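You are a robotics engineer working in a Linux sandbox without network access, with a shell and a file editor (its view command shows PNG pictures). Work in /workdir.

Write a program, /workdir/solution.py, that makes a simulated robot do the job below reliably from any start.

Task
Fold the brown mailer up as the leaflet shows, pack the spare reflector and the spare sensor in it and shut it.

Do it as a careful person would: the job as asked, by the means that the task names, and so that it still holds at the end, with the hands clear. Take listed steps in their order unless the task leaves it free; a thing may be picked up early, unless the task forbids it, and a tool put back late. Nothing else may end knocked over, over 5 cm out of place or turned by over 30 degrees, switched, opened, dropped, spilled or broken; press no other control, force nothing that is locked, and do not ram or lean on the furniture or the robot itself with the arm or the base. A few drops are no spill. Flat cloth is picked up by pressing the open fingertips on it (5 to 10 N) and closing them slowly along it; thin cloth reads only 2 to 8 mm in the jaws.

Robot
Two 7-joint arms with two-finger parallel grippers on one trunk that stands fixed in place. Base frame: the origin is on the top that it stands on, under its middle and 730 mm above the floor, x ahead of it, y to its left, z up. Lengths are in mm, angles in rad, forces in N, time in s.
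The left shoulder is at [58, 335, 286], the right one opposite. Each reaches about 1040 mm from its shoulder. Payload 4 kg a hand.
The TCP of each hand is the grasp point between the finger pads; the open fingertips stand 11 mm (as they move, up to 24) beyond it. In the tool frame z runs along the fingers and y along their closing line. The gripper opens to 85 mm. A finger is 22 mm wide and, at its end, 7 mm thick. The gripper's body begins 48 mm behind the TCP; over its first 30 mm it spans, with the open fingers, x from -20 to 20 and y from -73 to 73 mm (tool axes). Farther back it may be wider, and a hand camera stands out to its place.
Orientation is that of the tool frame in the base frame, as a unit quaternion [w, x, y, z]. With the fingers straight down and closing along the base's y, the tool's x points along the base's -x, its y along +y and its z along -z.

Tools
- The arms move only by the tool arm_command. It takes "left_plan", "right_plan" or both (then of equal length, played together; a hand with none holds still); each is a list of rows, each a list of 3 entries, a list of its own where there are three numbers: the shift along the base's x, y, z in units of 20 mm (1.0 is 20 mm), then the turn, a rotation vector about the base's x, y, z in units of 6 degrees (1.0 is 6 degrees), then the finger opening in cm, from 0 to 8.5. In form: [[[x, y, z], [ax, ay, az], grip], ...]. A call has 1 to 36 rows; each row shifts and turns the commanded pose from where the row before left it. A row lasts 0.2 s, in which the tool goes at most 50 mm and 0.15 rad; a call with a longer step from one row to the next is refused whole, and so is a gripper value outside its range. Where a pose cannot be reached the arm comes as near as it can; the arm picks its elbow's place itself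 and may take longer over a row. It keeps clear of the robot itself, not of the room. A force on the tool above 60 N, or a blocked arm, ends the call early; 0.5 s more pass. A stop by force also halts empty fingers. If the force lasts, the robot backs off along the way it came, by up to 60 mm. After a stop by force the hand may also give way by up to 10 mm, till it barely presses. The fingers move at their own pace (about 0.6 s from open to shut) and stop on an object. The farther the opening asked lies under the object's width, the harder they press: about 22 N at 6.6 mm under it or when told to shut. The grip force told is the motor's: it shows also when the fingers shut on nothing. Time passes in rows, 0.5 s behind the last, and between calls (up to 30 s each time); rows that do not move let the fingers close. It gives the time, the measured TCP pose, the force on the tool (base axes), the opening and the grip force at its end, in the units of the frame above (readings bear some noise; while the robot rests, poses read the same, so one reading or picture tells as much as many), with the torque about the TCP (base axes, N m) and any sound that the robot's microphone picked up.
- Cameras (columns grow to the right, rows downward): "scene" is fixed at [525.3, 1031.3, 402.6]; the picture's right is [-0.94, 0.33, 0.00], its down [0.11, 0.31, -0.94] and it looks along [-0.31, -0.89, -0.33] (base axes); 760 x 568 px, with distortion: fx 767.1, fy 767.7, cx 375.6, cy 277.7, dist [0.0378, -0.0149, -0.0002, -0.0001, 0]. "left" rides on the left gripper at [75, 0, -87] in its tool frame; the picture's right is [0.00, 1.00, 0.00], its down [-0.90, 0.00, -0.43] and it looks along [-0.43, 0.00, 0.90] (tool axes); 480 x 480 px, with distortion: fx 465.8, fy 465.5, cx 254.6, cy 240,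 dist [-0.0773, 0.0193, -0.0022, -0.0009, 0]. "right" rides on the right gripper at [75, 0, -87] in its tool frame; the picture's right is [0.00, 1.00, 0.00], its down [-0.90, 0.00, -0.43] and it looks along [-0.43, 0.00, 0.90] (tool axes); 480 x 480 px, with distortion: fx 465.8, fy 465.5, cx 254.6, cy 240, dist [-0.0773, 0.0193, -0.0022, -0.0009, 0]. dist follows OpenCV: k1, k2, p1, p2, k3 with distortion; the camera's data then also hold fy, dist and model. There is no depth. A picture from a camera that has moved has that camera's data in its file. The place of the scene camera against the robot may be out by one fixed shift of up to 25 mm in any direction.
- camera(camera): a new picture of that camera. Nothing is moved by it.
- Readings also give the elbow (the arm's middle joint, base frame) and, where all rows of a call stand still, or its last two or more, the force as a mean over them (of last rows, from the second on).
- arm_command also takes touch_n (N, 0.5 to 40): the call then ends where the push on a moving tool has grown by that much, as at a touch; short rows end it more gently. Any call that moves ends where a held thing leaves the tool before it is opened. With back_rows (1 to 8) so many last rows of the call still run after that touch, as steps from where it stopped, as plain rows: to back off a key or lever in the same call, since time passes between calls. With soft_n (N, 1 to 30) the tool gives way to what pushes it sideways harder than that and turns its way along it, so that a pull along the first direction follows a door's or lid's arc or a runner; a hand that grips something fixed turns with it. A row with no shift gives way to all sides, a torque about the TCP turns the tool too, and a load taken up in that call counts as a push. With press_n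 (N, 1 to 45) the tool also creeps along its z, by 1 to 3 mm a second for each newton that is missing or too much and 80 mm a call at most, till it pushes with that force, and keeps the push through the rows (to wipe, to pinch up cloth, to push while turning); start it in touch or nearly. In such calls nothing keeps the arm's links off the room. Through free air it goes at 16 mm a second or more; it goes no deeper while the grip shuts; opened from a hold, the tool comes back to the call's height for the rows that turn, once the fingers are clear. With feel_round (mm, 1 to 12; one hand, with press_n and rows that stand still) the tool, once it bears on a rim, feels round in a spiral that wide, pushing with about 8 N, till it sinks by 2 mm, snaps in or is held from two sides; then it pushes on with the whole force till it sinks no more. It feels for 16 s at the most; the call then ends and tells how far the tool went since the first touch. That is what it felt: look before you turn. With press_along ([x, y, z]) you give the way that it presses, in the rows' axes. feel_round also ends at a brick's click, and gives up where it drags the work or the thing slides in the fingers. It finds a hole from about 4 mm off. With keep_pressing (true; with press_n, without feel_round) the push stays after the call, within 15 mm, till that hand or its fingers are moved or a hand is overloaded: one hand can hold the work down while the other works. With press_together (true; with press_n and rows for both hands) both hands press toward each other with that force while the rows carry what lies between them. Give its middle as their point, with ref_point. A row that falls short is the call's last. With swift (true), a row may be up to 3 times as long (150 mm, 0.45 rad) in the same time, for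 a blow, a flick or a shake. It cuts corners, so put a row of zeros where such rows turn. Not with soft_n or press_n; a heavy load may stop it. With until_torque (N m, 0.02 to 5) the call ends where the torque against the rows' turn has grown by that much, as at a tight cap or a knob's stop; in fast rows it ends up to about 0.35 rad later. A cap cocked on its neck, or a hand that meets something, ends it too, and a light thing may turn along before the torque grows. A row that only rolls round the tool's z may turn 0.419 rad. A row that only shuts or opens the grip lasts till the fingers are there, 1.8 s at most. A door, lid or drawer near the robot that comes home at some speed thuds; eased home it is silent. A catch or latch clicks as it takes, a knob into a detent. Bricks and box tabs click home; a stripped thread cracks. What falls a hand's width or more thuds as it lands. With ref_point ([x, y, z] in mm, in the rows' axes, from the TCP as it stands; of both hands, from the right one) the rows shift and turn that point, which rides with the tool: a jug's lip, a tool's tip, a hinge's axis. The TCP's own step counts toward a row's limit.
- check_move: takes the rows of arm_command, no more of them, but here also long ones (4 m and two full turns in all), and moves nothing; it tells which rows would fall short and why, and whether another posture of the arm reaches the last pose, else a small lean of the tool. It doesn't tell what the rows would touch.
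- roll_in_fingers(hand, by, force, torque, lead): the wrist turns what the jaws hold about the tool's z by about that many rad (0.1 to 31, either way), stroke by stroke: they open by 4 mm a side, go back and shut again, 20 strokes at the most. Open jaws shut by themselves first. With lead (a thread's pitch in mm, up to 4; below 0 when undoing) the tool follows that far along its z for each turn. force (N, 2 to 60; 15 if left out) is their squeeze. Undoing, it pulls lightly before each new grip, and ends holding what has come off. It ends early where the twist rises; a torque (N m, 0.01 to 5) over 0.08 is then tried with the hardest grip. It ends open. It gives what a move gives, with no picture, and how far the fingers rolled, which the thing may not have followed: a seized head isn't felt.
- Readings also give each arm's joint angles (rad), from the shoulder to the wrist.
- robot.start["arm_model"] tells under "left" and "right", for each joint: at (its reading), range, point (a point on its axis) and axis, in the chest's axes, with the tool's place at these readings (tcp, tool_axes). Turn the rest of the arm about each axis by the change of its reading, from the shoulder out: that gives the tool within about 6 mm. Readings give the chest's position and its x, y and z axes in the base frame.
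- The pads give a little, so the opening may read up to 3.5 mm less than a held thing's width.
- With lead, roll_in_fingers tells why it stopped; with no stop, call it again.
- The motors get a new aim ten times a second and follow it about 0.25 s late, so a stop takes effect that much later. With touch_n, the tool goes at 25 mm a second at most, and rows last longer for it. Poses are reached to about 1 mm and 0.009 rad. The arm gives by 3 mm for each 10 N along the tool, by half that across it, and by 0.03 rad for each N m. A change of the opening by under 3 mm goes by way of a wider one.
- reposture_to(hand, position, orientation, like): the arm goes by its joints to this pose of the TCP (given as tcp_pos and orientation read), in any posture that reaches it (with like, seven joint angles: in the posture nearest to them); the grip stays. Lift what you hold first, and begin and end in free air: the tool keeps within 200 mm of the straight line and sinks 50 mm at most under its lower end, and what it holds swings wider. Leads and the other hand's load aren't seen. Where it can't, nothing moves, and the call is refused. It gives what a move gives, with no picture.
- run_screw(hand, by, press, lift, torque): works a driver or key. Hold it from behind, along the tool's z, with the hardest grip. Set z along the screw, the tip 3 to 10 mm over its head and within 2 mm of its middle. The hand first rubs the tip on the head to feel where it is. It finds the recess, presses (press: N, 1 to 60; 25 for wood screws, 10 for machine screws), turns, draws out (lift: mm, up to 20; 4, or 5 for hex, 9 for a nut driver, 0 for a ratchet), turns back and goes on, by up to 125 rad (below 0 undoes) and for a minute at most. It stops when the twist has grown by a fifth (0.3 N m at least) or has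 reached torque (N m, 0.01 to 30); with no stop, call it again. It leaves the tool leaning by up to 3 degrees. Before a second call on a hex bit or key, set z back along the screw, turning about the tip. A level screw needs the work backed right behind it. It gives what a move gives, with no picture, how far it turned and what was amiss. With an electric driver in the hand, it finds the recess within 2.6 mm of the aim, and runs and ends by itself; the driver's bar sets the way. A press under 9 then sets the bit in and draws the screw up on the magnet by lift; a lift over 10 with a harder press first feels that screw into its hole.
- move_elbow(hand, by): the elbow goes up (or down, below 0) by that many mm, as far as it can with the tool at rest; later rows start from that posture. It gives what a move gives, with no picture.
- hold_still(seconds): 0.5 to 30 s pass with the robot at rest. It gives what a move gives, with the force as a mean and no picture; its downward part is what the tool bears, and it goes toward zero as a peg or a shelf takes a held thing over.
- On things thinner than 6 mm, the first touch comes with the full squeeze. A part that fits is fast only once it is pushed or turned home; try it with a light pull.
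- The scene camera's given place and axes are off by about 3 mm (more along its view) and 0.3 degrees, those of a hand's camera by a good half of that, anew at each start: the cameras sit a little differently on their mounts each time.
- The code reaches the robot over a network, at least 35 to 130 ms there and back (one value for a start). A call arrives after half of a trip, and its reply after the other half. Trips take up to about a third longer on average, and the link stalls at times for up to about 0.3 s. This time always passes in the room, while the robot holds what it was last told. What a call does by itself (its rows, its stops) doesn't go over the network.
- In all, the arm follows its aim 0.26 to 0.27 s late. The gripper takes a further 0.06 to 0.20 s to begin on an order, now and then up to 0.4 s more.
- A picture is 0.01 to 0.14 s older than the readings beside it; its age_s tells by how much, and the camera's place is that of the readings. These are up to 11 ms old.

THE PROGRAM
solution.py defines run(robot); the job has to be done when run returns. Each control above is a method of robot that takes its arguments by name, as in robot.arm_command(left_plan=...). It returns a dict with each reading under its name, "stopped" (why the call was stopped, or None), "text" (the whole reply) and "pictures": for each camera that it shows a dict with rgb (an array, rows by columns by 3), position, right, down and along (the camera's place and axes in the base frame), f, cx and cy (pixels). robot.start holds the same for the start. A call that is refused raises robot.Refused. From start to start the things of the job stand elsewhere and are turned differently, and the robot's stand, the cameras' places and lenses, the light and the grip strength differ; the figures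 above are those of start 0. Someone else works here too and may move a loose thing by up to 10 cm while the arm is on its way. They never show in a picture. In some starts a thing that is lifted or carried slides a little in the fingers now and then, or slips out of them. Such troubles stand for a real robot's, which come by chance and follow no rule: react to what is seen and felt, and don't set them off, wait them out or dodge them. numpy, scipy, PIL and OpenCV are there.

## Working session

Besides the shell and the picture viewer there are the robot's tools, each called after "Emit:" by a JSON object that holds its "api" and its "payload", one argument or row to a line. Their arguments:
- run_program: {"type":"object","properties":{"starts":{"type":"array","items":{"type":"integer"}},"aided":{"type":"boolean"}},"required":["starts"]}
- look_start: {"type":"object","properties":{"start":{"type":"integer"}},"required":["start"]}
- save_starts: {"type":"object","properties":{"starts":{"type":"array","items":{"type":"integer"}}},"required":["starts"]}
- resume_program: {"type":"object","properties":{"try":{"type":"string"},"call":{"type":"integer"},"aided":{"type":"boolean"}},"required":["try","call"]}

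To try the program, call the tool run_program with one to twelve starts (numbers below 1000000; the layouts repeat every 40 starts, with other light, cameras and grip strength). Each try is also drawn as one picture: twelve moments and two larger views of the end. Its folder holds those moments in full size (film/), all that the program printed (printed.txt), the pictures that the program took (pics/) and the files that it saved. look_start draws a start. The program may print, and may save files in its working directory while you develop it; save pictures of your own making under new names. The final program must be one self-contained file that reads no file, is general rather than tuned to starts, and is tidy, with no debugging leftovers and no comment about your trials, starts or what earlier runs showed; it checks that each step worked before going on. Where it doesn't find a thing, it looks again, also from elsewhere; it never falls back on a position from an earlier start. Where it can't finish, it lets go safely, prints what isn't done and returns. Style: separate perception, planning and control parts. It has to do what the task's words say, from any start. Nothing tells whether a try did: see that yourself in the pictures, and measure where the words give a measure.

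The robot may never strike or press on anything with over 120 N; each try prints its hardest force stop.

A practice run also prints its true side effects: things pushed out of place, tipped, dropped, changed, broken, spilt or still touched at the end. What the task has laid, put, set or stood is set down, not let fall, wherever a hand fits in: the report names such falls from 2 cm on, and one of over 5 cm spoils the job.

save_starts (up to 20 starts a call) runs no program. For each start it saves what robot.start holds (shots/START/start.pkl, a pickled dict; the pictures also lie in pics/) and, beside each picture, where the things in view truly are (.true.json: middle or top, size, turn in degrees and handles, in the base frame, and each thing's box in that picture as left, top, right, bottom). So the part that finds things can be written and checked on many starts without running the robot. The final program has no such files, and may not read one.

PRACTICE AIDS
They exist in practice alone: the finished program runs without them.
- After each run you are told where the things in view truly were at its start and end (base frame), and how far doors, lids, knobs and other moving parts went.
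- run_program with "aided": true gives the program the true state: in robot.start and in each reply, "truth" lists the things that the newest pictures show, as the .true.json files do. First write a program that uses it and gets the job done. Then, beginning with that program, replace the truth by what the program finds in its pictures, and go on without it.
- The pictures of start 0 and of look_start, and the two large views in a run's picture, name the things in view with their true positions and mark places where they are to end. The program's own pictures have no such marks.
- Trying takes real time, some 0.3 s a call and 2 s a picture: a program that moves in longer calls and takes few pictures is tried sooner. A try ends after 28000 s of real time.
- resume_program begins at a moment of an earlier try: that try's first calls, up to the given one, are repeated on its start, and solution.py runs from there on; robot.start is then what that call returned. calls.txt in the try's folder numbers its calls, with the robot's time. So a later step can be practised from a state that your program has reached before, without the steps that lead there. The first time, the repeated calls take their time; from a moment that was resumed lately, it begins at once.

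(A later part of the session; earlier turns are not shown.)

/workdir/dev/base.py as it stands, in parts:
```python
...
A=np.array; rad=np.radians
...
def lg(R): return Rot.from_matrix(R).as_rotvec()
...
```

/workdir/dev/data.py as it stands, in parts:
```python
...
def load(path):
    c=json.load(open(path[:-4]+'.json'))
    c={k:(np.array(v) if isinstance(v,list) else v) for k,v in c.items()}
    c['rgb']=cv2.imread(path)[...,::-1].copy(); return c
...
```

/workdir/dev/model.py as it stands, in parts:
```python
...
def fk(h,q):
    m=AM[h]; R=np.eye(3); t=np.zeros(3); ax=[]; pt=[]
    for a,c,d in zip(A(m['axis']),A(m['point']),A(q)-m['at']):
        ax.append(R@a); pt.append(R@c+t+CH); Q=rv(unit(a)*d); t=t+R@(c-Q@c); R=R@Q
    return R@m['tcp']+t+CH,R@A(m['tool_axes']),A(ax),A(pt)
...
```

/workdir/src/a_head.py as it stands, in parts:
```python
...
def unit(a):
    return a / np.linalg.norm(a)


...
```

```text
truly, at the end (base frame, mm): brown mailer middle [289.0, -3.0, 2.0], turned 88.0 degrees; brown mailer right wall top middle [292.0, 103.0, 65.0], turned to 83.1 degrees (shut 90.0, open 0.0); brown mailer left wall top middle [286.0, -108.0, 65.0], turned to 81.4 degrees (shut 90.0, open 0.0); brown mailer left front ear middle [325.0, -109.0, 34.0], turned to 89.6 degrees (shut 90.0, open 0.0); brown mailer right front ear middle [331.0, 101.0, 34.0], turned to 89.5 degrees (shut 90.0, open 0.0); brown mailer left outer wall middle [286.0, -111.0, 33.0], turned to 89.6 degrees (shut 90.0, open 0.0); brown mailer right outer wall middle [292.0, 106.0, 33.0], turned to 89.6 degrees (shut 90.0, open 0.0); brown mailer left inner wall middle [286.0, -104.0, 35.0], turned to 97.9 degrees (shut 90.0, open 0.0); brown mailer left lid wing middle [281.0, -100.0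, 38.0], turned to 89.0 degrees (shut 90.0, open 0.0); brown mailer right lid wing middle [287.0, 95.0, 38.0], turned to 89.0 degrees (shut 90.0, open 0.0); brown mailer right inner wall middle [292.0, 99.0, 34.0], turned to 96.2 degrees (shut 90.0, open 0.0); brown mailer lid middle [283.0, -2.0, 62.0], turned to 95.8 degrees (shut 90.0, open 0.0); brown mailer front wall middle [358.0, -5.0, 33.0], turned to 85.8 degrees (shut 90.0, open 0.0); brown mailer tuck flap middle [350.0, -4.0, 32.0], turned to 83.2 degrees (shut 90.0, open 0.0); brown mailer back wall middle [221.0, 0.0, 33.0], turned to 86.2 degrees (shut 90.0, open 0.0)
truly, parts that move: brown mailer left inner wall turns from 90 (shut) to 0 (open) degrees: 0 at the start, 0 to 109.4 on the way, 97.9 at the end; brown mailer left wall top turns from 90 (shut) to 0 (open) degrees: 0 at the start, 0 to 88 on the way, 81.4 at the end; brown mailer left front ear turns from 90 (shut) to 0 (open) degrees: -0 at the start, -78.9 to 165 on the way, 89.6 at the end; brown mailer left outer wall turns from 90 (shut) to 0 (open) degrees: 0 at the start, -0.1 to 90.4 on the way, 89.6 at the end; brown mailer front wall turns from 90 (shut) to 0 (open) degrees: 0 at the start, 0 to 161.6 on the way, 85.8 at the end; brown mailer left back ear turns from 90 (shut) to 0 (open) degrees: 0 at the start, 0 to 172 on the way, 89.6 at the end; brown mailer right front ear turns from 90 (shut) to 0 (open) degrees: -0 at the start, -78.9 to 170.6 on the way, 89.5 at the end; brown mailer left lid wing turns from 90 (shut) to 0 (open) degrees: 0 at the start, -0.5 to 95.7 on the way, 89 at the end
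Done: the mailer is folded, packed and shut.

start 20: the program ran to its end; ended at 6 s after 3 calls; force stops 0; side effects: none; picture: runs/054_start20/film.png
truly, at the start (base frame, mm): brown mailer middle [222.0, -104.0, 2.0], turned 62.0 degrees; spare reflector middle [242.0, 184.0, 9.0], turned -63.0 degrees; brown mailer inside top [219.0, -103.0, 3.0], turned 62.0 degrees; spare sensor middle [252.0, -596.0, 11.0], turned -68.0 degrees; lid middle [280.0, -860.0, 22.0], turned -90.0 degrees; brown mailer right front ear middle [371.0, -31.0, 2.0], turned to -0.0 degrees (shut 90.0, open 0.0); brown mailer front wall middle [308.0, -151.0, 2.0], turned to 0.0 degrees (shut 90.0, open 0.0); penetrating oil can middle [280.0, -860.0, -51.0], turned -90.0 degrees; dustpan middle [420.0, -950.0, 399.0], turned -90.0 degrees; brown mailer right wall top middle [305.0, 50.0, 2.0], turned to 0.0 degrees (shut 90.0, open 0.0); brown mailer right outer wall middle [289.0, 19.0, 2.0], turned to 0.0 degrees (shut 90.0, open 0.0); brown mailer right inner wall middle [321.0, 80.0, 2.0], turned to 0.0 degrees (shut 90.0, open 0.0); leaflet middle [-145.0, -459.0, 133.0], turned 97.0 degrees
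truly, at the end (base frame, mm): brown mailer middle [222.0, -104.0, 2.0], turned 62.0 degrees; spare reflector middle [242.0, 184.0, 9.0], turned -63.0 degrees; brown mailer inside top [219.0, -103.0, 3.0], turned 62.0 degrees; spare sensor middle [252.0, -596.0, 11.0], turned -68.0 degrees; brown mailer right inner wall middle [321.0, 80.0, 2.0], turned to 0.0 degrees (shut 90.0, open 0.0); dustpan middle [420.0, -950.0, 399.0], turned -90.0 degrees; brown mailer right wall top middle [305.0, 50.0, 2.0], turned to 0.0 degrees (shut 90.0, open 0.0); brown mailer right outer wall middle [289.0, 19.0, 2.0], turned to 0.0 degrees (shut 90.0, open 0.0); brown mailer right front ear middle [371.0, -31.0, 2.0], turned to -0.0 degrees (shut 90.0, open 0.0); lid middle [280.0, -860.0, 22.0], turned -90.0 degrees; brown mailer right back ear middle [201.0, 60.0, 2.0], turned to 0.0 degrees (shut 90.0, open 0.0)
truly, parts that move: brown mailer right front ear turns from 90 (shut) to 0 (open) degrees: -0 at the start, -0 to -0 on the way, -0 at the end; brown mailer front wall turns from 90 (shut) to 0 (open) degrees: 0 at the start, 0 to 0 on the way, 0 at the end; brown mailer right wall top turns from 90 (shut) to 0 (open) degrees: 0 at the start, 0 to 0 on the way, 0 at the end; brown mailer right outer wall turns from 90 (shut) to 0 (open) degrees: 0 at the start, 0 to 0 on the way, 0 at the end; brown mailer right inner wall turns from 90 (shut) to 0 (open) degrees: 0 at the start, 0 to 0 on the way, 0 at the end; brown mailer right back ear turns from 90 (shut) to 0 (open) degrees: 0 at the start, 0 to 0 on the way, 0 at the end
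survey: a hand did not get to its place (stopped in row 10 (right hand): the arm was blocked; the commanded pose is now the measured one)
survey: a hand did not get to its place (stopped in row 6 (right hand): the arm was blocked (hand on something outside); the commanded pose is now the measured one)
survey: a hand did not get to its place (stopped in row 6 (right hand): the arm was blocked (hand on something outside); the commanded pose is now the measured one)
Not done: finding the mailer and the spare parts, and all that comes after it.

start 22: the program ran to its end; ended at 761 s after 315 calls; force stops 0; side effects: none; picture: runs/054_start22/film.png
truly, at the start (base frame, mm): brown mailer middle [184.0, -117.0, 2.0], turned 103.0 degrees; spare reflector middle [245.0, 187.0, 9.0], turned 39.0 degrees; brown mailer inside top [180.0, -118.0, 3.0], turned 103.0 degrees; spare sensor middle [-7.0, -519.0, 11.0], turned 66.0 degrees; brown mailer front wall middle [279.0, -96.0, 2.0], turned to 0.0 degrees (shut 90.0, open 0.0); brown mailer left front ear middle [308.0, -227.0, 2.0], turned to -0.0 degrees (shut 90.0, open 0.0); brown mailer right front ear middle [248.0, 36.0, 2.0], turned to -0.0 degrees (shut 90.0, open 0.0); brown mailer left inner wall middle [231.0, -321.0, 2.0], turned to 0.0 degrees (shut 90.0, open 0.0); brown mailer left outer wall middle [215.0, -254.0, 2.0], turned to 0.0 degrees (shut 90.0, open 0.0); brown mailer left wall top middle [223.0, -288.0, 2.0], turned to 0.0 degrees (shut 90.0, open 0.0); brown mailer right outer wall middle [153.0, 19.0, 2.0], turned to 0.0 degrees (shut 90.0, open 0.0); brown mailer right wall top middle [145.0, 53.0, 2.0], turned to 0.0 degrees (shut 90.0, open 0.0); brown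 mailer right inner wall middle [138.0, 87.0, 2.0], turned to 0.0 degrees (shut 90.0, open 0.0); brown mailer back wall middle [88.0, -139.0, 2.0], turned to -0.0 degrees (shut 90.0, open 0.0)
truly, at the end (base frame, mm): brown mailer middle [283.0, -2.0, 2.0], turned 89.0 degrees; brown mailer right wall top middle [284.0, 103.0, 65.0], turned to 84.3 degrees (shut 90.0, open 0.0); brown mailer left wall top middle [281.0, -107.0, 65.0], turned to 82.9 degrees (shut 90.0, open 0.0); brown mailer right front ear middle [324.0, 103.0, 34.0], turned to 89.5 degrees (shut 90.0, open 0.0); brown mailer left front ear middle [320.0, -108.0, 34.0], turned to 89.5 degrees (shut 90.0, open 0.0); brown mailer right outer wall middle [284.0, 107.0, 33.0], turned to 89.6 degrees (shut 90.0, open 0.0); brown mailer left outer wall middle [281.0, -110.0, 33.0], turned to 89.6 degrees (shut 90.0, open 0.0); brown mailer right lid wing middle [281.0, 96.0, 39.0], turned to 89.0 degrees (shut 90.0, open 0.0); brown mailer left lid wing middle [278.0, -99.0, 39.0], turned to 89.0 degrees (shut 90.0, open 0.0); brown mailer right inner wall middle [284.0, 100.0, 34.0], turned to 95.0 degrees (shut 90.0, open 0.0); brown mailer left inner wall middle [281.0, -103.0, 34.0], turned to 96.4 degrees (shut 90.0, open 0.0); brown mailer lid middle [278.0, -2.0, 62.0], turned to 94.4 degrees (shut 90.0, open 0.0); brown mailer front wall middle [352.0, -3.0, 33.0], turned to 84.7 degrees (shut 90.0, open 0.0); brown mailer tuck flap middle [345.0, -3.0, 32.0], turned to 84.7 degrees (shut 90.0, open 0.0); brown mailer back wall middle [215.0, -1.0, 33.0], turned to 87.6 degrees (shut 90.0, open 0.0)
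truly, parts that move: brown mailer front wall turns from 90 (shut) to 0 (open) degrees: 0 at the start, 0 to 162 on the way, 84.7 at the end; brown mailer left front ear turns from 90 (shut) to 0 (open) degrees: -0 at the start, -78.8 to 164.6 on the way, 89.5 at the end; brown mailer right front ear turns from 90 (shut) to 0 (open) degrees: -0 at the start, -78.8 to 166.3 on the way, 89.5 at the end; brown mailer left inner wall turns from 90 (shut) to 0 (open) degrees: 0 at the start, 0 to 110 on the way, 96.4 at the end; brown mailer left outer wall turns from 90 (shut) to 0 (open) degrees: 0 at the start, -0.1 to 90.4 on the way, 89.6 at the end; brown mailer left wall top turns from 90 (shut) to 0 (open) degrees: 0 at the start, 0 to 88.1 on the way, 82.9 at the end; brown mailer right outer wall turns from 90 (shut) to 0 (open) degrees: 0 at the start, -0.1 to 90.4 on the way, 89.6 at the end; brown mailer right wall top turns from 90 (shut) to 0 (open) degrees: 0 at the start, 0 to 90.8 on the way, 84.3 at the end
close first side: the back wall is not upright
close first side: the back wall is not upright
Done: the mailer is folded, packed and shut.

start 32: the program ran to its end; ended at 635 s after 246 calls; force stops 0; side effects: none; picture: runs/054_start32/film.png
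truly, at the start (base frame, mm): brown mailer middle [252.0, -150.0, 2.0], turned 55.0 degrees; spare reflector middle [57.0, 186.0, 9.0], turned 77.0 degrees; brown mailer inside top [249.0, -148.0, 3.0], turned 55.0 degrees; spare sensor middle [202.0, -436.0, 11.0], turned 60.0 degrees; brown mailer right wall top middle [353.0, -7.0, 2.0], turned to 0.0 degrees (shut 90.0, open 0.0); brown mailer right outer wall middle [333.0, -36.0, 2.0], turned to 0.0 degrees (shut 90.0, open 0.0); brown mailer right inner wall middle [373.0, 21.0, 2.0], turned to 0.0 degrees (shut 90.0, open 0.0); brown mailer right front ear middle [409.0, -96.0, 2.0], turned to -0.0 degrees (shut 90.0, open 0.0); brown mailer right back ear middle [251.0, 16.0, 2.0], turned to 0.0 degrees (shut 90.0, open 0.0); brown mailer front wall middle [332.0, -207.0, 2.0], turned to 0.0 degrees (shut 90.0, open 0.0); brown mailer back wall middle [172.0, -93.0, 2.0], turned to -0.0 degrees (shut 90.0, open 0.0); brown mailer right lid wing middle [162.0, 62.0, 2.0], turned to 0.0 degrees (shut 90.0, open 0.0); brown mailer lid middle [93.0, -38.0, 2.0], turned to -0.0 degrees (shut 90.0, open 0.0); brown mailer left front ear middle [253.0, -316.0, 2.0], turned to -0.0 degrees (shut 90.0, open 0.0); brown mailer left outer wall middle [171.0, -264.0, 2.0], turned to 0.0 degrees (shut 90.0, open 0.0); brown mailer left back ear middle [95.0, -204.0, 2.0], turned to 0.0 degrees (shut 90.0, open 0.0)
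truly, at the end (base frame, mm): brown mailer middle [290.0, 0.0, 2.0], turned 90.0 degrees; brown mailer right wall top middle [291.0, 105.0, 65.0], turned to 86.6 degrees (shut 90.0, open 0.0); brown mailer left wall top middle [290.0, -105.0, 65.0], turned to 83.8 degrees (shut 90.0, open 0.0); brown mailer right front ear middle [330.0, 105.0, 34.0], turned to 89.5 degrees (shut 90.0, open 0.0); brown mailer left front ear middle [329.0, -105.0, 34.0], turned to 89.5 degrees (shut 90.0, open 0.0); brown mailer right outer wall middle [291.0, 109.0, 33.0], turned to 89.5 degrees (shut 90.0, open 0.0); brown mailer right lid wing middle [285.0, 98.0, 38.0], turned to 89.0 degrees (shut 90.0, open 0.0); brown mailer right inner wall middle [291.0, 102.0, 34.0], turned to 92.7 degrees (shut 90.0, open 0.0); brown mailer left outer wall middle [290.0, -108.0, 33.0], turned to 89.6 degrees (shut 90.0, open 0.0); brown mailer left inner wall middle [290.0, -101.0, 34.0], turned to 95.5 degrees (shut 90.0, open 0.0); brown mailer left lid wing middle [284.0, -97.0, 38.0], turned to 89.0 degrees (shut 90.0, open 0.0); brown mailer lid middle [284.0, 0.0, 62.0], turned to 96.6 degrees (shut 90.0, open 0.0); brown mailer front wall middle [359.0, 0.0, 33.0], turned to 85.8 degrees (shut 90.0, open 0.0); brown mailer tuck flap middle [351.0, 0.0, 32.0], turned to 82.3 degrees (shut 90.0, open 0.0); brown mailer back wall middle [221.0, 1.0, 33.0], turned to 85.4 degrees (shut 90.0, open 0.0)
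truly, parts that move: brown mailer right wall top turns from 90 (shut) to 0 (open) degrees: 0 at the start, 0 to 97.3 on the way, 86.6 at the end; brown mailer right outer wall turns from 90 (shut) to 0 (open) degrees: 0 at the start, -0.1 to 90.4 on the way, 89.5 at the end; brown mailer right inner wall turns from 90 (shut) to 0 (open) degrees: 0 at the start, 0 to 109.6 on the way, 92.7 at the end; brown mailer right front ear turns from 90 (shut) to 0 (open) degrees: -0 at the start, -78.8 to 167.9 on the way, 89.5 at the end; brown mailer right back ear turns from 90 (shut) to 0 (open) degrees: 0 at the start, 0 to 172 on the way, 89.5 at the end; brown mailer front wall turns from 90 (shut) to 0 (open) degrees: 0 at the start, 0 to 161.9 on the way, 85.8 at the end; brown mailer back wall turns from 90 (shut) to 0 (open) degrees: -0 at the start, -0 to 87.4 on the way, 85.4 at the end; brown mailer right lid wing turns from 90 (shut) to 0 (open) degrees: 0 at the start, -0.2 to 96.4 on the way, 89 at the end
Done: the mailer is folded, packed and shut.

start 34: the program ran to its end; ended at 636 s after 252 calls; force stops 0; side effects: none; picture: runs/054_start34/film.png
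truly, at the start (base frame, mm): brown mailer middle [204.0, -77.0, 2.0], turned 92.0 degrees; spare reflector middle [26.0, 144.0, 9.0], turned 63.0 degrees; brown mailer inside top [200.0, -77.0, 3.0], turned 92.0 degrees; spare sensor middle [209.0, -450.0, 11.0], turned -130.0 degrees; brown mailer front wall middle [302.0, -73.0, 2.0], turned to 0.0 degrees (shut 90.0, open 0.0); brown mailer right front ear middle [296.0, 62.0, 2.0], turned to -0.0 degrees (shut 90.0, open 0.0); brown mailer left front ear middle [306.0, -208.0, 2.0], turned to -0.0 degrees (shut 90.0, open 0.0); brown mailer right outer wall middle [199.0, 63.0, 2.0], turned to 0.0 degrees (shut 90.0, open 0.0); brown mailer left outer wall middle [210.0, -217.0, 2.0], turned to 0.0 degrees (shut 90.0, open 0.0); brown mailer right wall top middle [198.0, 98.0, 2.0], turned to 0.0 degrees (shut 90.0, open 0.0); brown mailer left inner wall middle [212.0, -286.0, 2.0], turned to 0.0 degrees (shut 90.0, open 0.0); brown mailer left wall top middle [211.0, -252.0, 2.0], turned to 0.0 degrees (shut 90.0, open 0.0); brown mailer right inner wall middle [196.0, 132.0, 2.0], turned to 0.0 degrees (shut 90.0, open 0.0); brown mailer back wall middle [106.0, -81.0, 2.0], turned to -0.0 degrees (shut 90.0, open 0.0); brown mailer right back ear middle [103.0, 54.0, 2.0], turned to 0.0 degrees (shut 90.0, open 0.0)
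truly, at the end (base frame, mm): brown mailer middle [289.0, -1.0, 2.0], turned 89.0 degrees; brown mailer left wall top middle [288.0, -106.0, 65.0], turned to 80.2 degrees (shut 90.0, open 0.0); brown mailer right wall top middle [291.0, 104.0, 65.0], turned to 84.5 degrees (shut 90.0, open 0.0); brown mailer left front ear middle [328.0, -107.0, 34.0], turned to 89.5 degrees (shut 90.0, open 0.0); brown mailer right front ear middle [330.0, 104.0, 34.0], turned to 89.5 degrees (shut 90.0, open 0.0); brown mailer left outer wall middle [288.0, -110.0, 33.0], turned to 89.6 degrees (shut 90.0, open 0.0); brown mailer right outer wall middle [291.0, 108.0, 33.0], turned to 89.5 degrees (shut 90.0, open 0.0); brown mailer left inner wall middle [288.0, -102.0, 35.0], turned to 99.0 degrees (shut 90.0, open 0.0); brown mailer left lid wing middle [282.0, -98.0, 38.0], turned to 89.1 degrees (shut 90.0, open 0.0); brown mailer right inner wall middle [291.0, 100.0, 34.0], turned to 94.8 degrees (shut 90.0, open 0.0); brown mailer right lid wing middle [284.0, 96.0, 38.0], turned to 89.0 degrees (shut 90.0, open 0.0); brown mailer lid middle [282.0, -1.0, 62.0], turned to 96.9 degrees (shut 90.0, open 0.0); brown mailer front wall middle [359.0, -2.0, 33.0], turned to 84.8 degrees (shut 90.0, open 0.0); brown mailer tuck flap middle [350.0, -2.0, 32.0], turned to 81.9 degrees (shut 90.0, open 0.0); brown mailer back wall middle [220.0, 0.0, 33.0], turned to 85.1 degrees (shut 90.0, open 0.0)
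truly, parts that move: brown mailer front wall turns from 90 (shut) to 0 (open) degrees: 0 at the start, 0 to 161.7 on the way, 84.8 at the end; brown mailer right front ear turns from 90 (shut) to 0 (open) degrees: -0 at the start, -78.8 to 166.3 on the way, 89.5 at the end; brown mailer left front ear turns from 90 (shut) to 0 (open) degrees: -0 at the start, -78.8 to 167.6 on the way, 89.5 at the end; brown mailer right outer wall turns from 90 (shut) to 0 (open) degrees: 0 at the start, -0.1 to 90.4 on the way, 89.5 at the end; brown mailer left outer wall turns from 90 (shut) to 0 (open) degrees: 0 at the start, -0.1 to 90.5 on the way, 89.6 at the end; brown mailer right wall top turns from 90 (shut) to 0 (open) degrees: 0 at the start, 0 to 92.7 on the way, 84.5 at the end; brown mailer left inner wall turns from 90 (shut) to 0 (open) degrees: 0 at the start, 0 to 110.3 on the way, 99 at the end; brown mailer left wall top turns from 90 (shut) to 0 (open) degrees: 0 at the start, 0 to 87.2 on the way, 80.2 at the end
Done: the mailer is folded, packed and shut.
```

```bash
cd /workdir && cp -r src keep/src_054; cat runs/054_start20/log.txt | cut -c1-200; python3 - <<'EOF'
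import pickle
for n in range(40):
    s=pickle.load(open(f'shots/{n}/start.pkl','rb'))
    odd=[(h,s[h+'_tcp_pos'],s[h+'_orientation'],s[h+'_joint angles']) for h in('left','right') if abs(s[h+'_orientation'][2])<0.99 or s[h+'_tcp_pos'][1]*(1 if h=='left' else -1)>350 and h=='right']
    if odd: print(n,odd)
EOF
sed -n '/STEP 1/,/STEP 4/p' runs/054_start17/log.txt | cut -c1-170 | head -60
```

```text
STEP 0 finding the mailer and the spare parts call=0 clock=0
#1 views_from:1190 l 457,29,400 e157,-211,0 g85 r 96,-723,400 e-204,-483,0 g85 EL82,-408,698 | x=222 y=-104 yaw=62 stopped in row 10 (right hand): the arm was blocked; the commanded pose is now the me
FAILED survey a hand did not get to its place (stopped in row 10 (right hand): the arm was blocked; the commanded pose is now the measured one)
#2 views_from:1190 l 416,87,399 e116,-153,-1 g85 r 88,-740,400 e-212,-500,0 F-3,0,1 g85 EL78,-400,699 | stopped in row 6 (right hand): the arm was blocked (hand on something outside); the commanded po
FAILED survey a hand did not get to its place (stopped in row 6 (right hand): the arm was blocked (hand on something outside); the commanded pose is now the measured one)
#3 views_from:1190 l 374,141,401 e74,-99,1 g85 r 79,-762,404 e-221,-522,4 g85 EL70,-372,706 | stopped in row 6 (right hand): the arm was blocked (hand on something outside); the commanded pose is now 
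FAILED survey a hand did not get to its place (stopped in row 6 (right hand): the arm was blocked (hand on something outside); the commanded pose is now the measured one)
1 [('right', [459.7, -553.3, 298.1], [0.0, 0.0, 1.0, 0.0], [-0.131, 0.393, 0.571, 1.445, -0.213, 1.365, -2.433])]
5 [('right', [97.8, -802.6, 289.0], [0.0, 0.0, 1.0, -0.001], [-1.079, 0.45, 0.651, 1.412, -0.272, 1.368, -1.405])]
8 [('right', [237.0, -627.5, 250.5], [0.0, 0.0, 1.0, 0.0], [-0.764, 0.154, 0.314, 1.89, -0.052, 1.107, -2.04])]
9 [('right', [62.5, -677.0, 319.4], [0.0, 0.0, 1.0, 0.0], [-1.419, 0.096, 0.166, 1.717, -0.016, 1.328, -1.553])]
10 [('right', [435.0, -493.1, 250.8], [0.0, 0.0, 1.0, 0.0], [0.129, 0.339, 0.731, 1.716, -0.241, 1.18, -2.475])]
12 [('right', [166.3, -662.2, 279.5], [0.0, 0.0, 1.0, 0.0], [-1.009, 0.129, 0.291, 1.815, -0.04, 1.203, -1.829])]
16 [('right', [353.4, -534.8, 341.7], [0.0, 0.0, 1.0, 0.0], [-0.223, 0.112, 0.443, 1.637, -0.049, 1.403, -2.47])]
18 [('right', [457.3, -387.1, 258.0], [0.0, 0.0, 1.0, 0.0], [0.764, 0.557, 1.415, 1.735, -0.564, 1.349, -2.381])]
20 [('right', [69.4, -805.4, 269.7], [0.0, 0.0, 1.0, 0.0], [-1.283, 0.44, 0.419, 1.445, -0.18, 1.297, -1.428])]
21 [('right', [522.4, -541.7, 233.0], [0.0, 0.0, 1.0, 0.0], [-0.063, 0.572, 0.621, 1.403, -0.337, 1.271, -2.433])]
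22 [('right', [397.0, -501.3, 291.7], [0.0, 0.0, 1.0, 0.0], [0.03, 0.202, 0.618, 1.714, -0.122, 1.264, -2.527])]
24 [('right', [398.0, -547.3, 290.2], [0.0, 0.0, 1.0, 0.0], [-0.162, 0.258, 0.532, 1.646, -0.136, 1.276, -2.421])]
26 [('right', [69.7, -805.6, 241.8], [0.0, 0.0, 1.0, 0.0], [-1.297, 0.459, 0.391, 1.503, -0.182, 1.215, -1.428])]
27 [('right', [379.1, -499.4, 320.0], [0.0, 0.0, 1.0, 0.0], [0.002, 0.136, 0.574, 1.689, -0.075, 1.339, -2.557])]
32 [('right', [431.6, -616.5, 311.9], [0.0, 0.0, 1.0, 0.0], [-0.384, 0.398, 0.422, 1.367, -0.162, 1.41, -2.339])]
34 [('right', [406.6, -477.2, 321.5], [0.0, 0.0, 1.0, 0.001], [0.262, 0.197, 0.822, 1.648, -0.148, 1.361, -2.56])]
36 [('right', [428.8, -402.8, 339.6], [0.001, 0.0, 1.0, 0.0], [0.778, 0.29, 1.293, 1.609, -0.281, 1.454, -2.606])]
37 [('right', [455.8, -449.6, 239.2], [0.0, 0.0, 1.0, 0.0], [0.265, 0.37, 0.773, 1.726, -0.279, 1.157, -2.555])]
STEP 1 making room call=19 clock=39
STEP 2 making room call=19 clock=39
check right every row is in reach
grasp sensor right 0 24 0 0 0 [ 271.7 -320.    62.8]
#21 approach:1275 r 103,-136,92 g67 sw54 | 
ITEM#22 approach:1279 sensor [  68.9 -150. ] 36 [0.62, 0.76] err [-0.8 -1.2] 0 z11.0 t0
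#23 transfer:1296 r 88,-138,61 g67 sw56 | 
#24 transfer:1297 r 75,-147,27 g67 sw63 | 
#25 transfer:1298 r 75,-147,28 g42 sw63 | 
#26 transfer:1304 r 271,-308,61 e0,12,-2 g42 | stopped in row 14 (right hand): the arm was blocked (upper arm on something outside); the commanded pose is now the measure
#27 hands_off:1161 r 271,-308,47 e0,0,47 g34 | stopped in row 5 (right hand): the force on the tool changed by as much as was asked; the commanded pose now lies on the ro
#28 let_go:1155 r 290,-308,100 g46 | 
#29 hands_off:1168 r 289,-310,199 g46 | 
#30 views_from:1190 r 310,-99,328 g85 | 
#32 views_from:1190 r 310,-100,330 g85 | 
ITEM#33 find:1226 sensor [ 265.5 -300.9] 178 [0.41] err [1.  8.9] 0 z11.0 t0
FAILED clear_away the hand with the sensor was stopped (stopped in row 14 (right hand): the arm was blocked (upper arm on something outside); the commanded pose is now th
#34 attempt:1177 l 300,400,389 g85 r 353,76,389 g85 | 
SEEN#36 attempt:1177 mis=0.001 240.5,225.6,111.2 F=-1
STEP 3 the front wall call=36 clock=70
check left right every row is in reach
handle 1 10 (0, 0, 0) -90 (10, 45, 3.0) (180, 0)
#38 fetch_blank:1390 l 265,396,250 g85 r 195,218,193 g85 sw126 | 
#39 pin:1143 r 193,218,22 g85 sw135 | 
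#40 pin:1144 r 194,219,13 e-1,0,10 F-2,-6,19 g86 sw140 | 
#41 pin:1148 r 194,220,13 e-1,1,21 F-4,-11,37 g86 sw134 | 
SEEN#42 fetch_blank:1393 mis=0.003 241.0,227.1,111.3 
#43 fetch_blank:1397 l 375,289,29 g0 | 
#44 fetch_blank:1398 l 368,287,24 e9,3,2 F10,7,0 g0 | 
#45 fetch_blank:1399 l 317,268,69 g0 | F=11 
#46 ease_back:1374 l 370,289,28 g0 | y=229 F=9 
#47 fetch_blank:1401 l 266,397,251 g85 | 
SEEN#48 fetch_blank:1401 mis=0.002 240.6,227.6,111.2 F=24 OFF F:24/9
FAILED fold_front_wall the front wall did not rise
#49 hands_off:1168 r 196,219,201 g85 sw124 | 
#50 attempt:1177 l 302,402,391 g85 r 349,71,391 g85 | 
SEEN#52 attempt:1177 mis=0.001 240.7,227.3,111.1 F=8 rfe=3 lfe=0 OFF y:227/229
check left right every row is in reach
handle 1 10 (0, 0, 0) -90 (10, 45, 3.0) (180, 0)
#54 fetch_blank:1390 l 267,397,250 g85 r 196,221,193 g85 sw125 | 
#55 pin:1143 r 197,220,23 g85 sw138 | 
#56 pin:1144 r 196,221,13 e1,1,10 F0,-5,18 g86 sw139 | 
#57 pin:1148 r 196,222,13 e0,2,21 F-2,-11,34 g86 sw136 | 
SEEN#58 fetch_blank:1393 mis=0.002 240.9,228.0,111.3 
#59 fetch_blank:1397 l 374,291,30 g0 | 
#60 fetch_blank:1398 l 367,287,24 e8,2,2 F11,5,3 g0 | 
#61 fetch_blank:1399 l 320,269,68 e3,1,0 F3,0,-1 g0 | F=81 
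#62 ease_back:1374 l 369,290,28 g0 | F=39 
#63 fetch_blank:1401 l 268,399,251 g85 | 
SEEN#64 fetch_blank:1401 mis=0.002 240.9,228.2,111.2 F=39
#65 fetch_blank:1404 l 340,277,80 g60 | 
#66 fetch_blank:1405 l 320,270,61 F1,2,2 g3 | F=69 
#67 fetch_blank:1407 r 241,-120,160 g85 sw97 | 
#68 fetch_blank:1408 l 367,12,60 F0,2,6 g3 | x=277 y=4 yaw=90 
#69 pin:1143 r 228,-16,24 g85 sw96 | 
#70 pin:1144 r 227,-15,15 e-1,0,10 F-1,-3,28 g85 sw93 | 
#71 fold_front_wall:1419 l 394,12,93 g60 | F=39 
#72 fold_front_wall:1421 l 364,152,250 g85 sw-47 | 
SEEN#73 fold_front_wall:1421 mis=0.002 277.3,2.7,89.8 F=38
#74 fold_front_wall:1424 l 422,37,38 g0 | 
```

View /workdir/runs/054_start20/film.png

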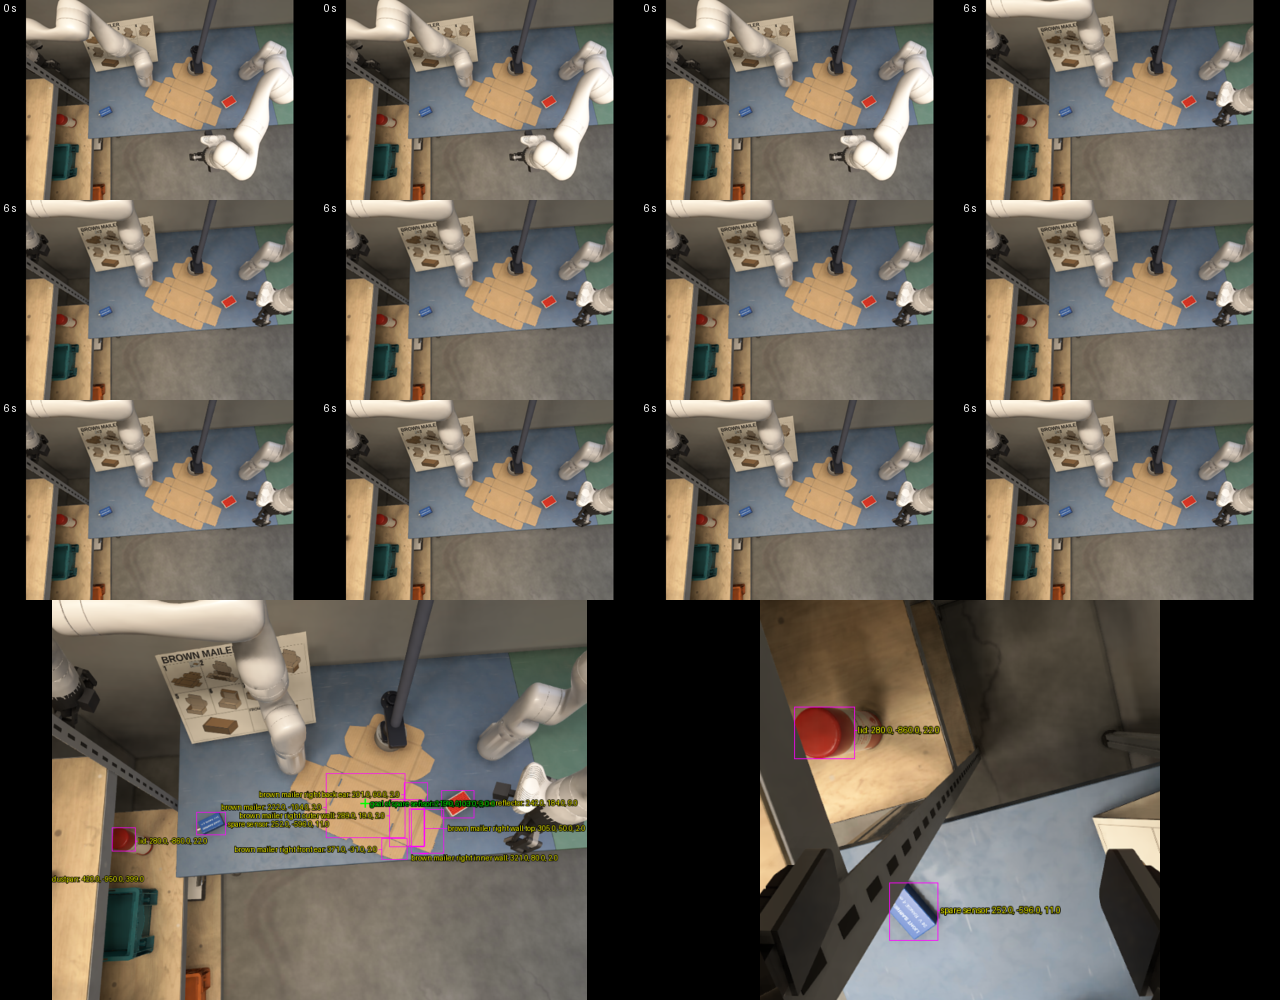

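```bash
cd /workdir && for s in 1 5 6 12 18 22 32 34; do echo "$s $(grep -E 'fetch_blank:139[89]' runs/054_start$s/log.txt | cut -d' ' -f4- | tr '\n' ';')"; done; grep -c REPOSTURE runs/054*/log.txt | tr '\n' ' '; grep -h -B1 -A1 REPOSTURE runs/054_start17/log.txt | cut -c1-120 | head -12; for s in 12 22; do sed -n '/STEP 6/,/right_front/p' runs/054_start$s/log.txt | grep -vE "pinch_ears|let_go" | cut -c1-210; done
```

```text
1 382,-54,24 e10,3,2 F14,4,2 g0 | ;330,-67,67 F3,0,-1 g0 | F=83 ;
5 406,-204,24 e9,-1,2 F12,-4,0 g0 | ;355,-194,68 e3,0,0 F3,0,0 g0 | F=80 ;
6 333,-67,24 e8,-5,2 F13,-10,2 g0 | ;288,-38,67 F3,-1,-2 g0 | F=82 ;
12 356,-183,24 e9,-1,2 F14,-8,2 g0 | ;304,-170,67 F4,-1,0 g0 | x=226 F=81 ;
18 321,27,24 e10,3,2 F14,6,4 g0 | ;271,5,68 F3,1,-2 g0 | x=209 F=82 ;
22 330,-127,24 e9,1,2 F13,0,2 g0 | ;278,-138,66 F3,0,-1 g0 | x=181 y=-119 F=80 ;
32 343,-263,24 e8,-5,2 F13,-13,1 g0 | ;298,-233,68 F2,-2,-2 g0 | F=83 ;
34 346,-111,24 e10,1,2 F14,0,4 g0 | ;294,-113,68 e3,1,-1 F4,0,1 g0 | x=202 F=79 ;
runs/054_start1/log.txt:4 runs/054_start12/log.txt:8 runs/054_start17/log.txt:4 runs/054_start18/log.txt:4 runs/054_start20/log.txt:0 runs/054_start22/log.txt:12 runs/054_start32/log.txt:4 runs/054_start34/log.txt:8 runs/054_start5/log.txt:3 runs/054_start6/log.txt:2 #5 reposture:1065 r 300,-239,400 g85 EL14,-372,702 | 
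REPOSTURE right [ 299.7 -238.9  400.4] sw10 None
#7 views_from:1190 l 381,151,400 g85 r 380,-151,400 g85 | 
#10 reposture:1065 l 381,151,400 g85 | 
REPOSTURE left [380.4 150.2 400.1] sw8 None
#12 views_from:1190 l 300,241,400 g85 r 299,-241,400 g85 | 
--
#172 reposture:1065 r 276,-92,134 e-1,13,-196 g40 sw139 | stopped in row 3 (right hand): the arm was blocked; the comman
REPOSTURE right [ 277.4 -104.3  330.2] sw30 None
#174 close_second_side:1571 r 368,-154,248 g86 | 
--
#202 reposture:1065 l 366,148,332 g85 | 
STEP 6 the back wall and the first side wall call=98 clock=255
#101 raise_back_wall:1487 l 293,105,60 F1,2,2 g3 sw62 r 292,-105,60 F1,-1,5 g3 sw81 | x=359 B=23 
#108 raise_back_wall:1487 l 226,105,68 e-2,0,3 F-2,3,11 g3 sw76 r 226,-105,70 e-2,0,4 F-3,-1,12 g3 sw97 | x=295 B=42 
#115 raise_back_wall:1487 l 261,104,58 e3,0,7 F2,2,17 g3 sw97 r 261,-105,58 e4,-1,8 F5,-4,17 g3 sw108 | x=299 B=72 lbe=91 
#117 raise_back_wall:1491 l 366,150,251 g85 sw56 | 
SEEN#118 raise_back_wall:1491 mis=0.001 298.7,-0.8,89.9 B=71
FAILED close_first_side the back wall is not upright
#120 hands_off:1168 r 276,-107,200 g30 sw87 | 
#121 reposture:1065 r 274,-104,330 e-3,0,0 g30 sw69 | 
REPOSTURE right [ 277.1 -104.2  329.8] sw31 None
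#123 attempt:1177 l 417,140,390 g85 sw49 r 418,-141,391 g85 | 
SEEN#125 attempt:1177 mis=0.000 304.9,-0.8,89.7 B=33 rO=-0 rT=5 rI=26
#128 raise_back_wall:1487 l 228,105,66 F1,3,5 g3 sw158 r 228,-104,68 F-1,-2,4 g3 sw128 | x=281 B=59 lbe=91 
#135 raise_back_wall:1487 l 259,105,53 e1,0,3 F0,3,9 g3 sw170 r 258,-105,54 e0,-1,3 F0,-1,6 g4 sw148 | 
#137 reposture:1065 l 279,103,330 g40 sw127 | 
REPOSTURE left [277.1 104.6 330.4] sw35 None
#139 raise_back_wall:1491 l 365,151,249 g85 | 
SEEN#140 raise_back_wall:1491 mis=0.000 284.8,-0.6,89.9 B=87
#141 right_front_wall:1497 l 393,54,66 e0,0,3 g0 sw48 | 
STEP 6 the back wall and the first side wall call=115 clock=281
#118 raise_back_wall:1487 l 294,105,61 e3,0,2 F0,1,5 g3 sw119 r 291,-105,59 g3 sw57 | x=363 yaw=89 B=16 tilt1 
#125 raise_back_wall:1487 l 228,104,66 F3,0,-1 g3 sw133 r 228,-106,66 F4,0,0 g3 sw75 | x=322 tilt3 
#132 raise_back_wall:1487 l 256,105,54 e-2,0,3 F-4,-1,10 g3 sw145 r 255,-104,53 e-3,0,2 F-2,-1,10 g3 sw92 | x=349 B=3 
#134 reposture:1065 l 279,105,327 e2,0,-3 g40 sw103 | T=19 
REPOSTURE left [277.2 105.1 330.1] sw30 None
#136 raise_back_wall:1491 l 366,151,250 g85 | 
SEEN#137 raise_back_wall:1491 mis=0.013 349.0,0.4,90.0 B=7 OFF Lid:0/7 T:0/19
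FAILED close_first_side the back wall is not upright
#139 hands_off:1168 r 277,-104,201 g30 sw74 | tilt3 
#140 reposture:1065 r 277,-105,330 g30 sw55 | tilt3 
REPOSTURE right [ 277.6 -104.3  330.2] sw29 None
#142 attempt:1177 l 469,139,388 g85 r 468,-140,391 g85 | x=351 tilt3 
SEEN#144 attempt:1177 mis=0.003 349.4,0.4,89.9 B=7 rO=0 rT=6 rI=24 OFF x:349/351
#147 raise_back_wall:1487 l 292,104,61 g4 sw73 r 292,-105,61 F2,-1,2 g3 sw75 | x=358 B=22 tilt3 
#154 raise_back_wall:1487 l 227,104,67 F-1,3,3 g3 sw92 r 227,-105,67 F2,-2,7 g3 sw91 | x=292 B=49 
#161 raise_back_wall:1487 l 260,105,56 e2,0,6 F4,2,15 g3 sw104 r 261,-105,56 e3,0,5 F4,-3,17 g3 sw105 | 
#163 raise_back_wall:1491 l 364,150,250 g85 sw70 | 
SEEN#164 raise_back_wall:1491 mis=0.002 292.4,-0.4,89.7 B=81 OFF x:292/294
FAILED close_first_side the back wall is not upright
#166 hands_off:1168 r 277,-106,200 g30 sw83 | 
#167 reposture:1065 r 278,-104,331 g30 sw66 | 
REPOSTURE right [ 277.5 -104.8  330.2] sw31 None
#169 attempt:1177 l 413,138,392 g85 sw58 r 411,-141,390 g85 | 
SEEN#171 attempt:1177 mis=0.002 297.3,0.3,90.1 B=39 rO=-0 rT=6 rI=24
#174 raise_back_wall:1487 l 227,104,68 F-1,3,5 g3 sw153 r 228,-105,68 F-1,-4,5 g3 sw113 | x=282 B=59 
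#181 raise_back_wall:1487 l 258,104,54 e1,0,3 F1,2,10 g3 sw172 r 258,-105,53 F0,0,7 g3 sw146 | y=-1 
#183 reposture:1065 l 276,105,330 g40 EL248,371,662 sw136 | 
REPOSTURE left [277.1 104.5 329.6] sw33 None
#185 raise_back_wall:1491 l 364,150,250 g85 | 
SEEN#186 raise_back_wall:1491 mis=0.003 281.6,-0.8,89.4 B=89
#187 right_front_wall:1497 l 388,53,62 g0 | 
```

```bash
cd /workdir && grep -H "OFF" runs/054*/log.txt | sed -E 's/runs.054_start//; s/.log.txt:SEEN//; s/ -?[0-9.]+,-?[0-9.]+,-?[0-9.]+ .*OFF//' | cut -c1-130
```

```text
1#176 close_second_side:1574 mis=0.000 lfe:84/90
1#192 attempt:1177 mis=0.001 lfe:84/90
1#230 crease_tuck:1604 mis=0.001 lfe:84/90
1#261 shut_lid:1658 mis=0.000 T:99/84 rfe:83/90 rW:78/89 lfe:82/90 lW:77/89
12#98 crease_side:1455 mis=0.002 F:69/75
12#193 close_second_side:1574 mis=0.000 lfe:83/90
12#224 prepare_lid:1685 mis=0.001 lfe:83/90
12#270 shut_lid:1658 mis=0.000 T:99/84 rfe:82/90 lfe:83/90 lW:77/89
17#14 survey:1203 mis=0.001 y:225/227
17#48 fetch_blank:1401 mis=0.002 F:24/9
17#52 attempt:1177 mis=0.001 y:227/229
17#126 crease_side:1455 mis=0.002 F:70/76
17#199 close_second_side:1574 mis=0.012 lO:81/90
17#268 shut_lid:1658 mis=0.001 rW:78/89 lfe:83/90 lW:77/89
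18#175 close_second_side:1574 mis=0.000 x:282/284
18#246 shut_lid:1658 mis=0.000 T:99/83 rfe:83/90 rbe:82/90 rW:77/89 lfe:83/90 lW:77/89
22#137 raise_back_wall:1491 mis=0.013 Lid:0/7 T:0/19
22#144 attempt:1177 mis=0.003 x:349/351
22#164 raise_back_wall:1491 mis=0.002 x:292/294
22#280 crease_tuck:1604 mis=0.003 T:42/54
22#313 shut_lid:1658 mis=0.001 rbe:83/90 lW:78/89
32#54 crease_side:1439 mis=0.002 x:276/278
32#116 raise_back_wall:1491 mis=0.000 x:286/288
32#213 crease_tuck:1604 mis=0.001 x:282/284
32#244 shut_lid:1658 mis=0.003 rW:78/89
34#102 crease_side:1455 mis=0.002 F:69/75
34#177 close_second_side:1574 mis=0.000 lfe:83/90
34#206 prepare_lid:1685 mis=0.000 lfe:83/90
34#217 crease_tuck:1604 mis=0.007 T:45/54
34#250 shut_lid:1658 mis=0.010 T:-3/82 rfe:83/90 rW:81/89 lW:78/89
5#247 shut_lid:1658 mis=0.000 rfe:84/90
6#192 close_second_side:1574 mis=0.014 lO:81/90
6#228 crease_tuck:1604 mis=0.004 T:42/53
6#259 shut_lid:1658 mis=0.000 y:2/0 T:79/85 lfe:83/90 lW:78/89
```

```bash
cd /workdir && for s in 1 5 6 17 18 32 34; do echo "$s $(grep -E 'raise_back_wall:1487' runs/054_start$s/log.txt | sed -E 's/.*:1487 //; s/[lr] [0-9]+,-?[0-9]+,[0-9]+ //g; s/e-?[0-9]+,-?[0-9]+,-?[0-9]+ //g; s/g[0-9] //g; s/[lr]be=[0-9]+//g' | tr '\n' ';')"; done;  sed -n '/STEP 6/,/STEP 7/p' runs/054_start22/log.txt | cut -c1-150 | head -18; ls runs/054_start22/film
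```

```text
1 F2,1,4 sw108 F2,-1,7 sw62 | x=357 B=28 ;F0,3,12 sw121 F1,-2,11 sw77 | x=289 B=53 ;F2,4,14 sw130 F2,-2,15 sw89 | ;
5 F4,3,2 F2,-4,9 sw55 | x=355 B=29 ;F0,3,3 F0,-3,5 sw69 | x=282 B=58 ;F-1,1,8 F0,-1,11 sw91 | ;
6 F2,3,2 F0,-2,2 sw94 | x=354 y=1 yaw=91 B=29 ;F0,4,3 F0,-4,8 sw108 | x=285 B=57 ;F1,3,14 F2,-4,13 sw121 | y=-1  ;
17 F3,0,5 F2,-1,6 sw131 | x=354 y=-1 B=29 ;F0,1,2 F1,0,6 sw138 | x=282 B=59 ;F-1,-2,9 sw59 F0,1,13 sw149 | ;
18 F1,2,2 sw123 F2,-1,2 | x=357 y=-1 B=29 ;F-1,2,8 sw130 F1,-2,13 | x=287 B=56 ;F0,3,14 sw147 F1,-1,11 | ;
32 sw91 F2,-2,10 | x=357 B=29  ;F0,2,12 sw106 F-1,1,8 sw59 | x=286 y=0 B=58 ;F-1,4,15 sw119 F-1,-3,10 sw77 | y=-1 ;
34 F1,-1,5 sw62 F1,2,7 sw120 | x=355 B=29 ;F1,2,11 sw77 F0,-1,9 sw129 | x=286 B=58 ;F0,3,16 sw97 F1,0,16 sw135 |  ;
STEP 6 the back wall and the first side wall call=115 clock=281
#116 pinch_ears:1468 l 181,100,100 g45 sw48 r 185,-107,100 g45 | 
#117 pinch_ears:1469 l 182,102,57 g3 r 185,-108,55 g3 | 
#118 raise_back_wall:1487 l 294,105,61 e3,0,2 F0,1,5 g3 sw119 r 291,-105,59 g3 sw57 | x=363 yaw=89 B=16 tilt1 
#119 let_go:1155 r 311,-105,114 e-3,0,1 g40 sw53 | x=366 B=10 tilt2 
#120 pinch_ears:1468 r 260,-105,110 g45 | y=-1 tilt2 
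#121 pinch_ears:1469 r 263,-105,65 g3 | tilt2 
#122 let_go:1155 l 315,106,112 g40 sw115 | B=8 tilt3 
#123 pinch_ears:1468 l 262,105,110 g45 sw54 | tilt3 
#124 pinch_ears:1469 l 265,104,65 g3 sw49 | tilt3 
#125 raise_back_wall:1487 l 228,104,66 F3,0,-1 g3 sw133 r 228,-106,66 F4,0,0 g3 sw75 | x=322 tilt3 
#126 let_go:1155 r 247,-106,121 g40 sw71 | x=325 y=1 B=7 tilt3 
#127 pinch_ears:1468 r 223,-106,113 g45 | tilt3 
#128 pinch_ears:1469 r 225,-104,68 g3 | tilt3 
#129 let_go:1155 l 249,105,121 g40 sw126 | x=327 Lid=3 tilt4 
#130 pinch_ears:1468 l 224,105,114 g45 sw63 | tilt4 
#131 pinch_ears:1469 l 227,105,68 g3 sw57 | tilt4 
#132 raise_back_wall:1487 l 256,105,54 e-2,0,3 F-4,-1,10 g3 sw145 r 255,-104,53 e-3,0,2 F-2,-1,10 g3 sw92 | x=349 B=3 
00_0s.png
01_33s.png
02_61s.png
03_102s.png
04_130s.png
05_176s.png
06_227s.png
07_287s.png
08_361s.png
09_500s.png
10_621s.png
11_761s.png
```

```bash
cd /workdir && grep -nE "^def " dev/model.py; sed -n '/^def fk/,/^def wrist/p' dev/model.py | head -40
```

```text
3:def mir(pts): return [(-a,b) for a,b in pts][::-1]
19:def panels(ang):
26:def boxpts(lo,hi,st):
31:def hand(w):
51:def polydist(o,Q):
57:def clear(p,R,w,ang,lim=6,skip=()):
71:def handhand(a,b):
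76:def fk(h,q):
81:def ik(h,p,R,q,it=40):
92:def wrist(h,p,R): return np.linalg.norm(p-309.5*R[:,2]-[60,330 if h=='left' else -330,286])
93:def draw(ang,hands,views=((1,-1,.8),(0,-1,.05),(1,0,.05),(0,-.01,1)),s=1.1,c=(0,20,100),size=480):
def fk(h,q):
    m=AM[h]; R=np.eye(3); t=np.zeros(3); ax=[]; pt=[]
    for a,c,d in zip(A(m['axis']),A(m['point']),A(q)-m['at']):
        ax.append(R@a); pt.append(R@c+t+CH); Q=rv(unit(a)*d); t=t+R@(c-Q@c); R=R@Q
    return R@m['tcp']+t+CH,R@A(m['tool_axes']),A(ax),A(pt)
def ik(h,p,R,q,it=40):
    q=A(q,float); lo,hi=A(AM[h]['range']).T
    for i in range(it):
        p0,R0,ax,pt=fk(h,q); e=np.r_[(p-p0)/300,lg(R@R0.T)]
        if np.linalg.norm(e)<1e-4: break
        J=np.vstack([np.cross(ax,p0-pt).T/300,ax.T]); W=np.ones(7)
        for k in range(2):
            dq=W*((J*W).T@np.linalg.solve((J*W)@(J*W).T+1e-4*np.eye(6),e*min(1,0.3/np.linalg.norm(e))))
            W[((q+dq>hi)&(dq>0))|((q+dq<lo)&(dq<0))]=1e-3
        q=np.clip(q+dq,lo,hi)
    return q,np.linalg.norm(e)*300
def wrist(h,p,R): return np.linalg.norm(p-309.5*R[:,2]-[60,330 if h=='left' else -330,286])
```

```bash
cd /workdir && cat > /tmp/h.py <<'EOF'
import sys; sys.path.insert(0,'dev')
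from model import *
from scipy.optimize import least_squares
np.set_printoptions(precision=2,suppress=True)
R=np.column_stack([[1,0,0],[0,-1,0],[0,0,-1]]).astype(float)
for h,s in(('left',1),('right',-1)):
  for P,sw in (((400,250,330),-70),((380,240,330),-70)):
    p=A(P,float)*(1,s,1); sh=A([60,330*s,286.]); b=unit((p-sh)*(1,1,0)); out=s*np.cross([0,0,1],b)
    def r(q):
        p0,R0,ax,pt=fk(h,q); return np.r_[p0-p,100*lg(R@R0.T),(pt[3]-sh)@out-sw]
    q=least_squares(r,[.8,.3,.5,1.4,0,1.3,-.2]).x; print(h,P,q,fk(h,q)[3][3],abs(r(q)).max())
EOF
python3 /tmp/h.py
```

```text
left (400, 250, 330) [ 1.31  0.19  1.3   1.71 -0.18  1.39  0.02] [ 91.17 250.76 698.18] 1.3642420526593924e-12
left (380, 240, 330) [ 1.56  0.17  1.51  1.75 -0.17  1.38 -0.02] [ 71.8  253.97 699.83] 5.684341886080801e-13
right (400, 250, 330) [ 1.31  0.19  1.3   1.71 -0.18  1.39  0.02] [  91.19 -250.75  698.14] 1.6484591469634324e-12
right (380, 240, 330) [ 1.57  0.17  1.51  1.75 -0.17  1.38 -0.02] [  71.83 -253.96  699.79] 3.410605131648481e-13
```

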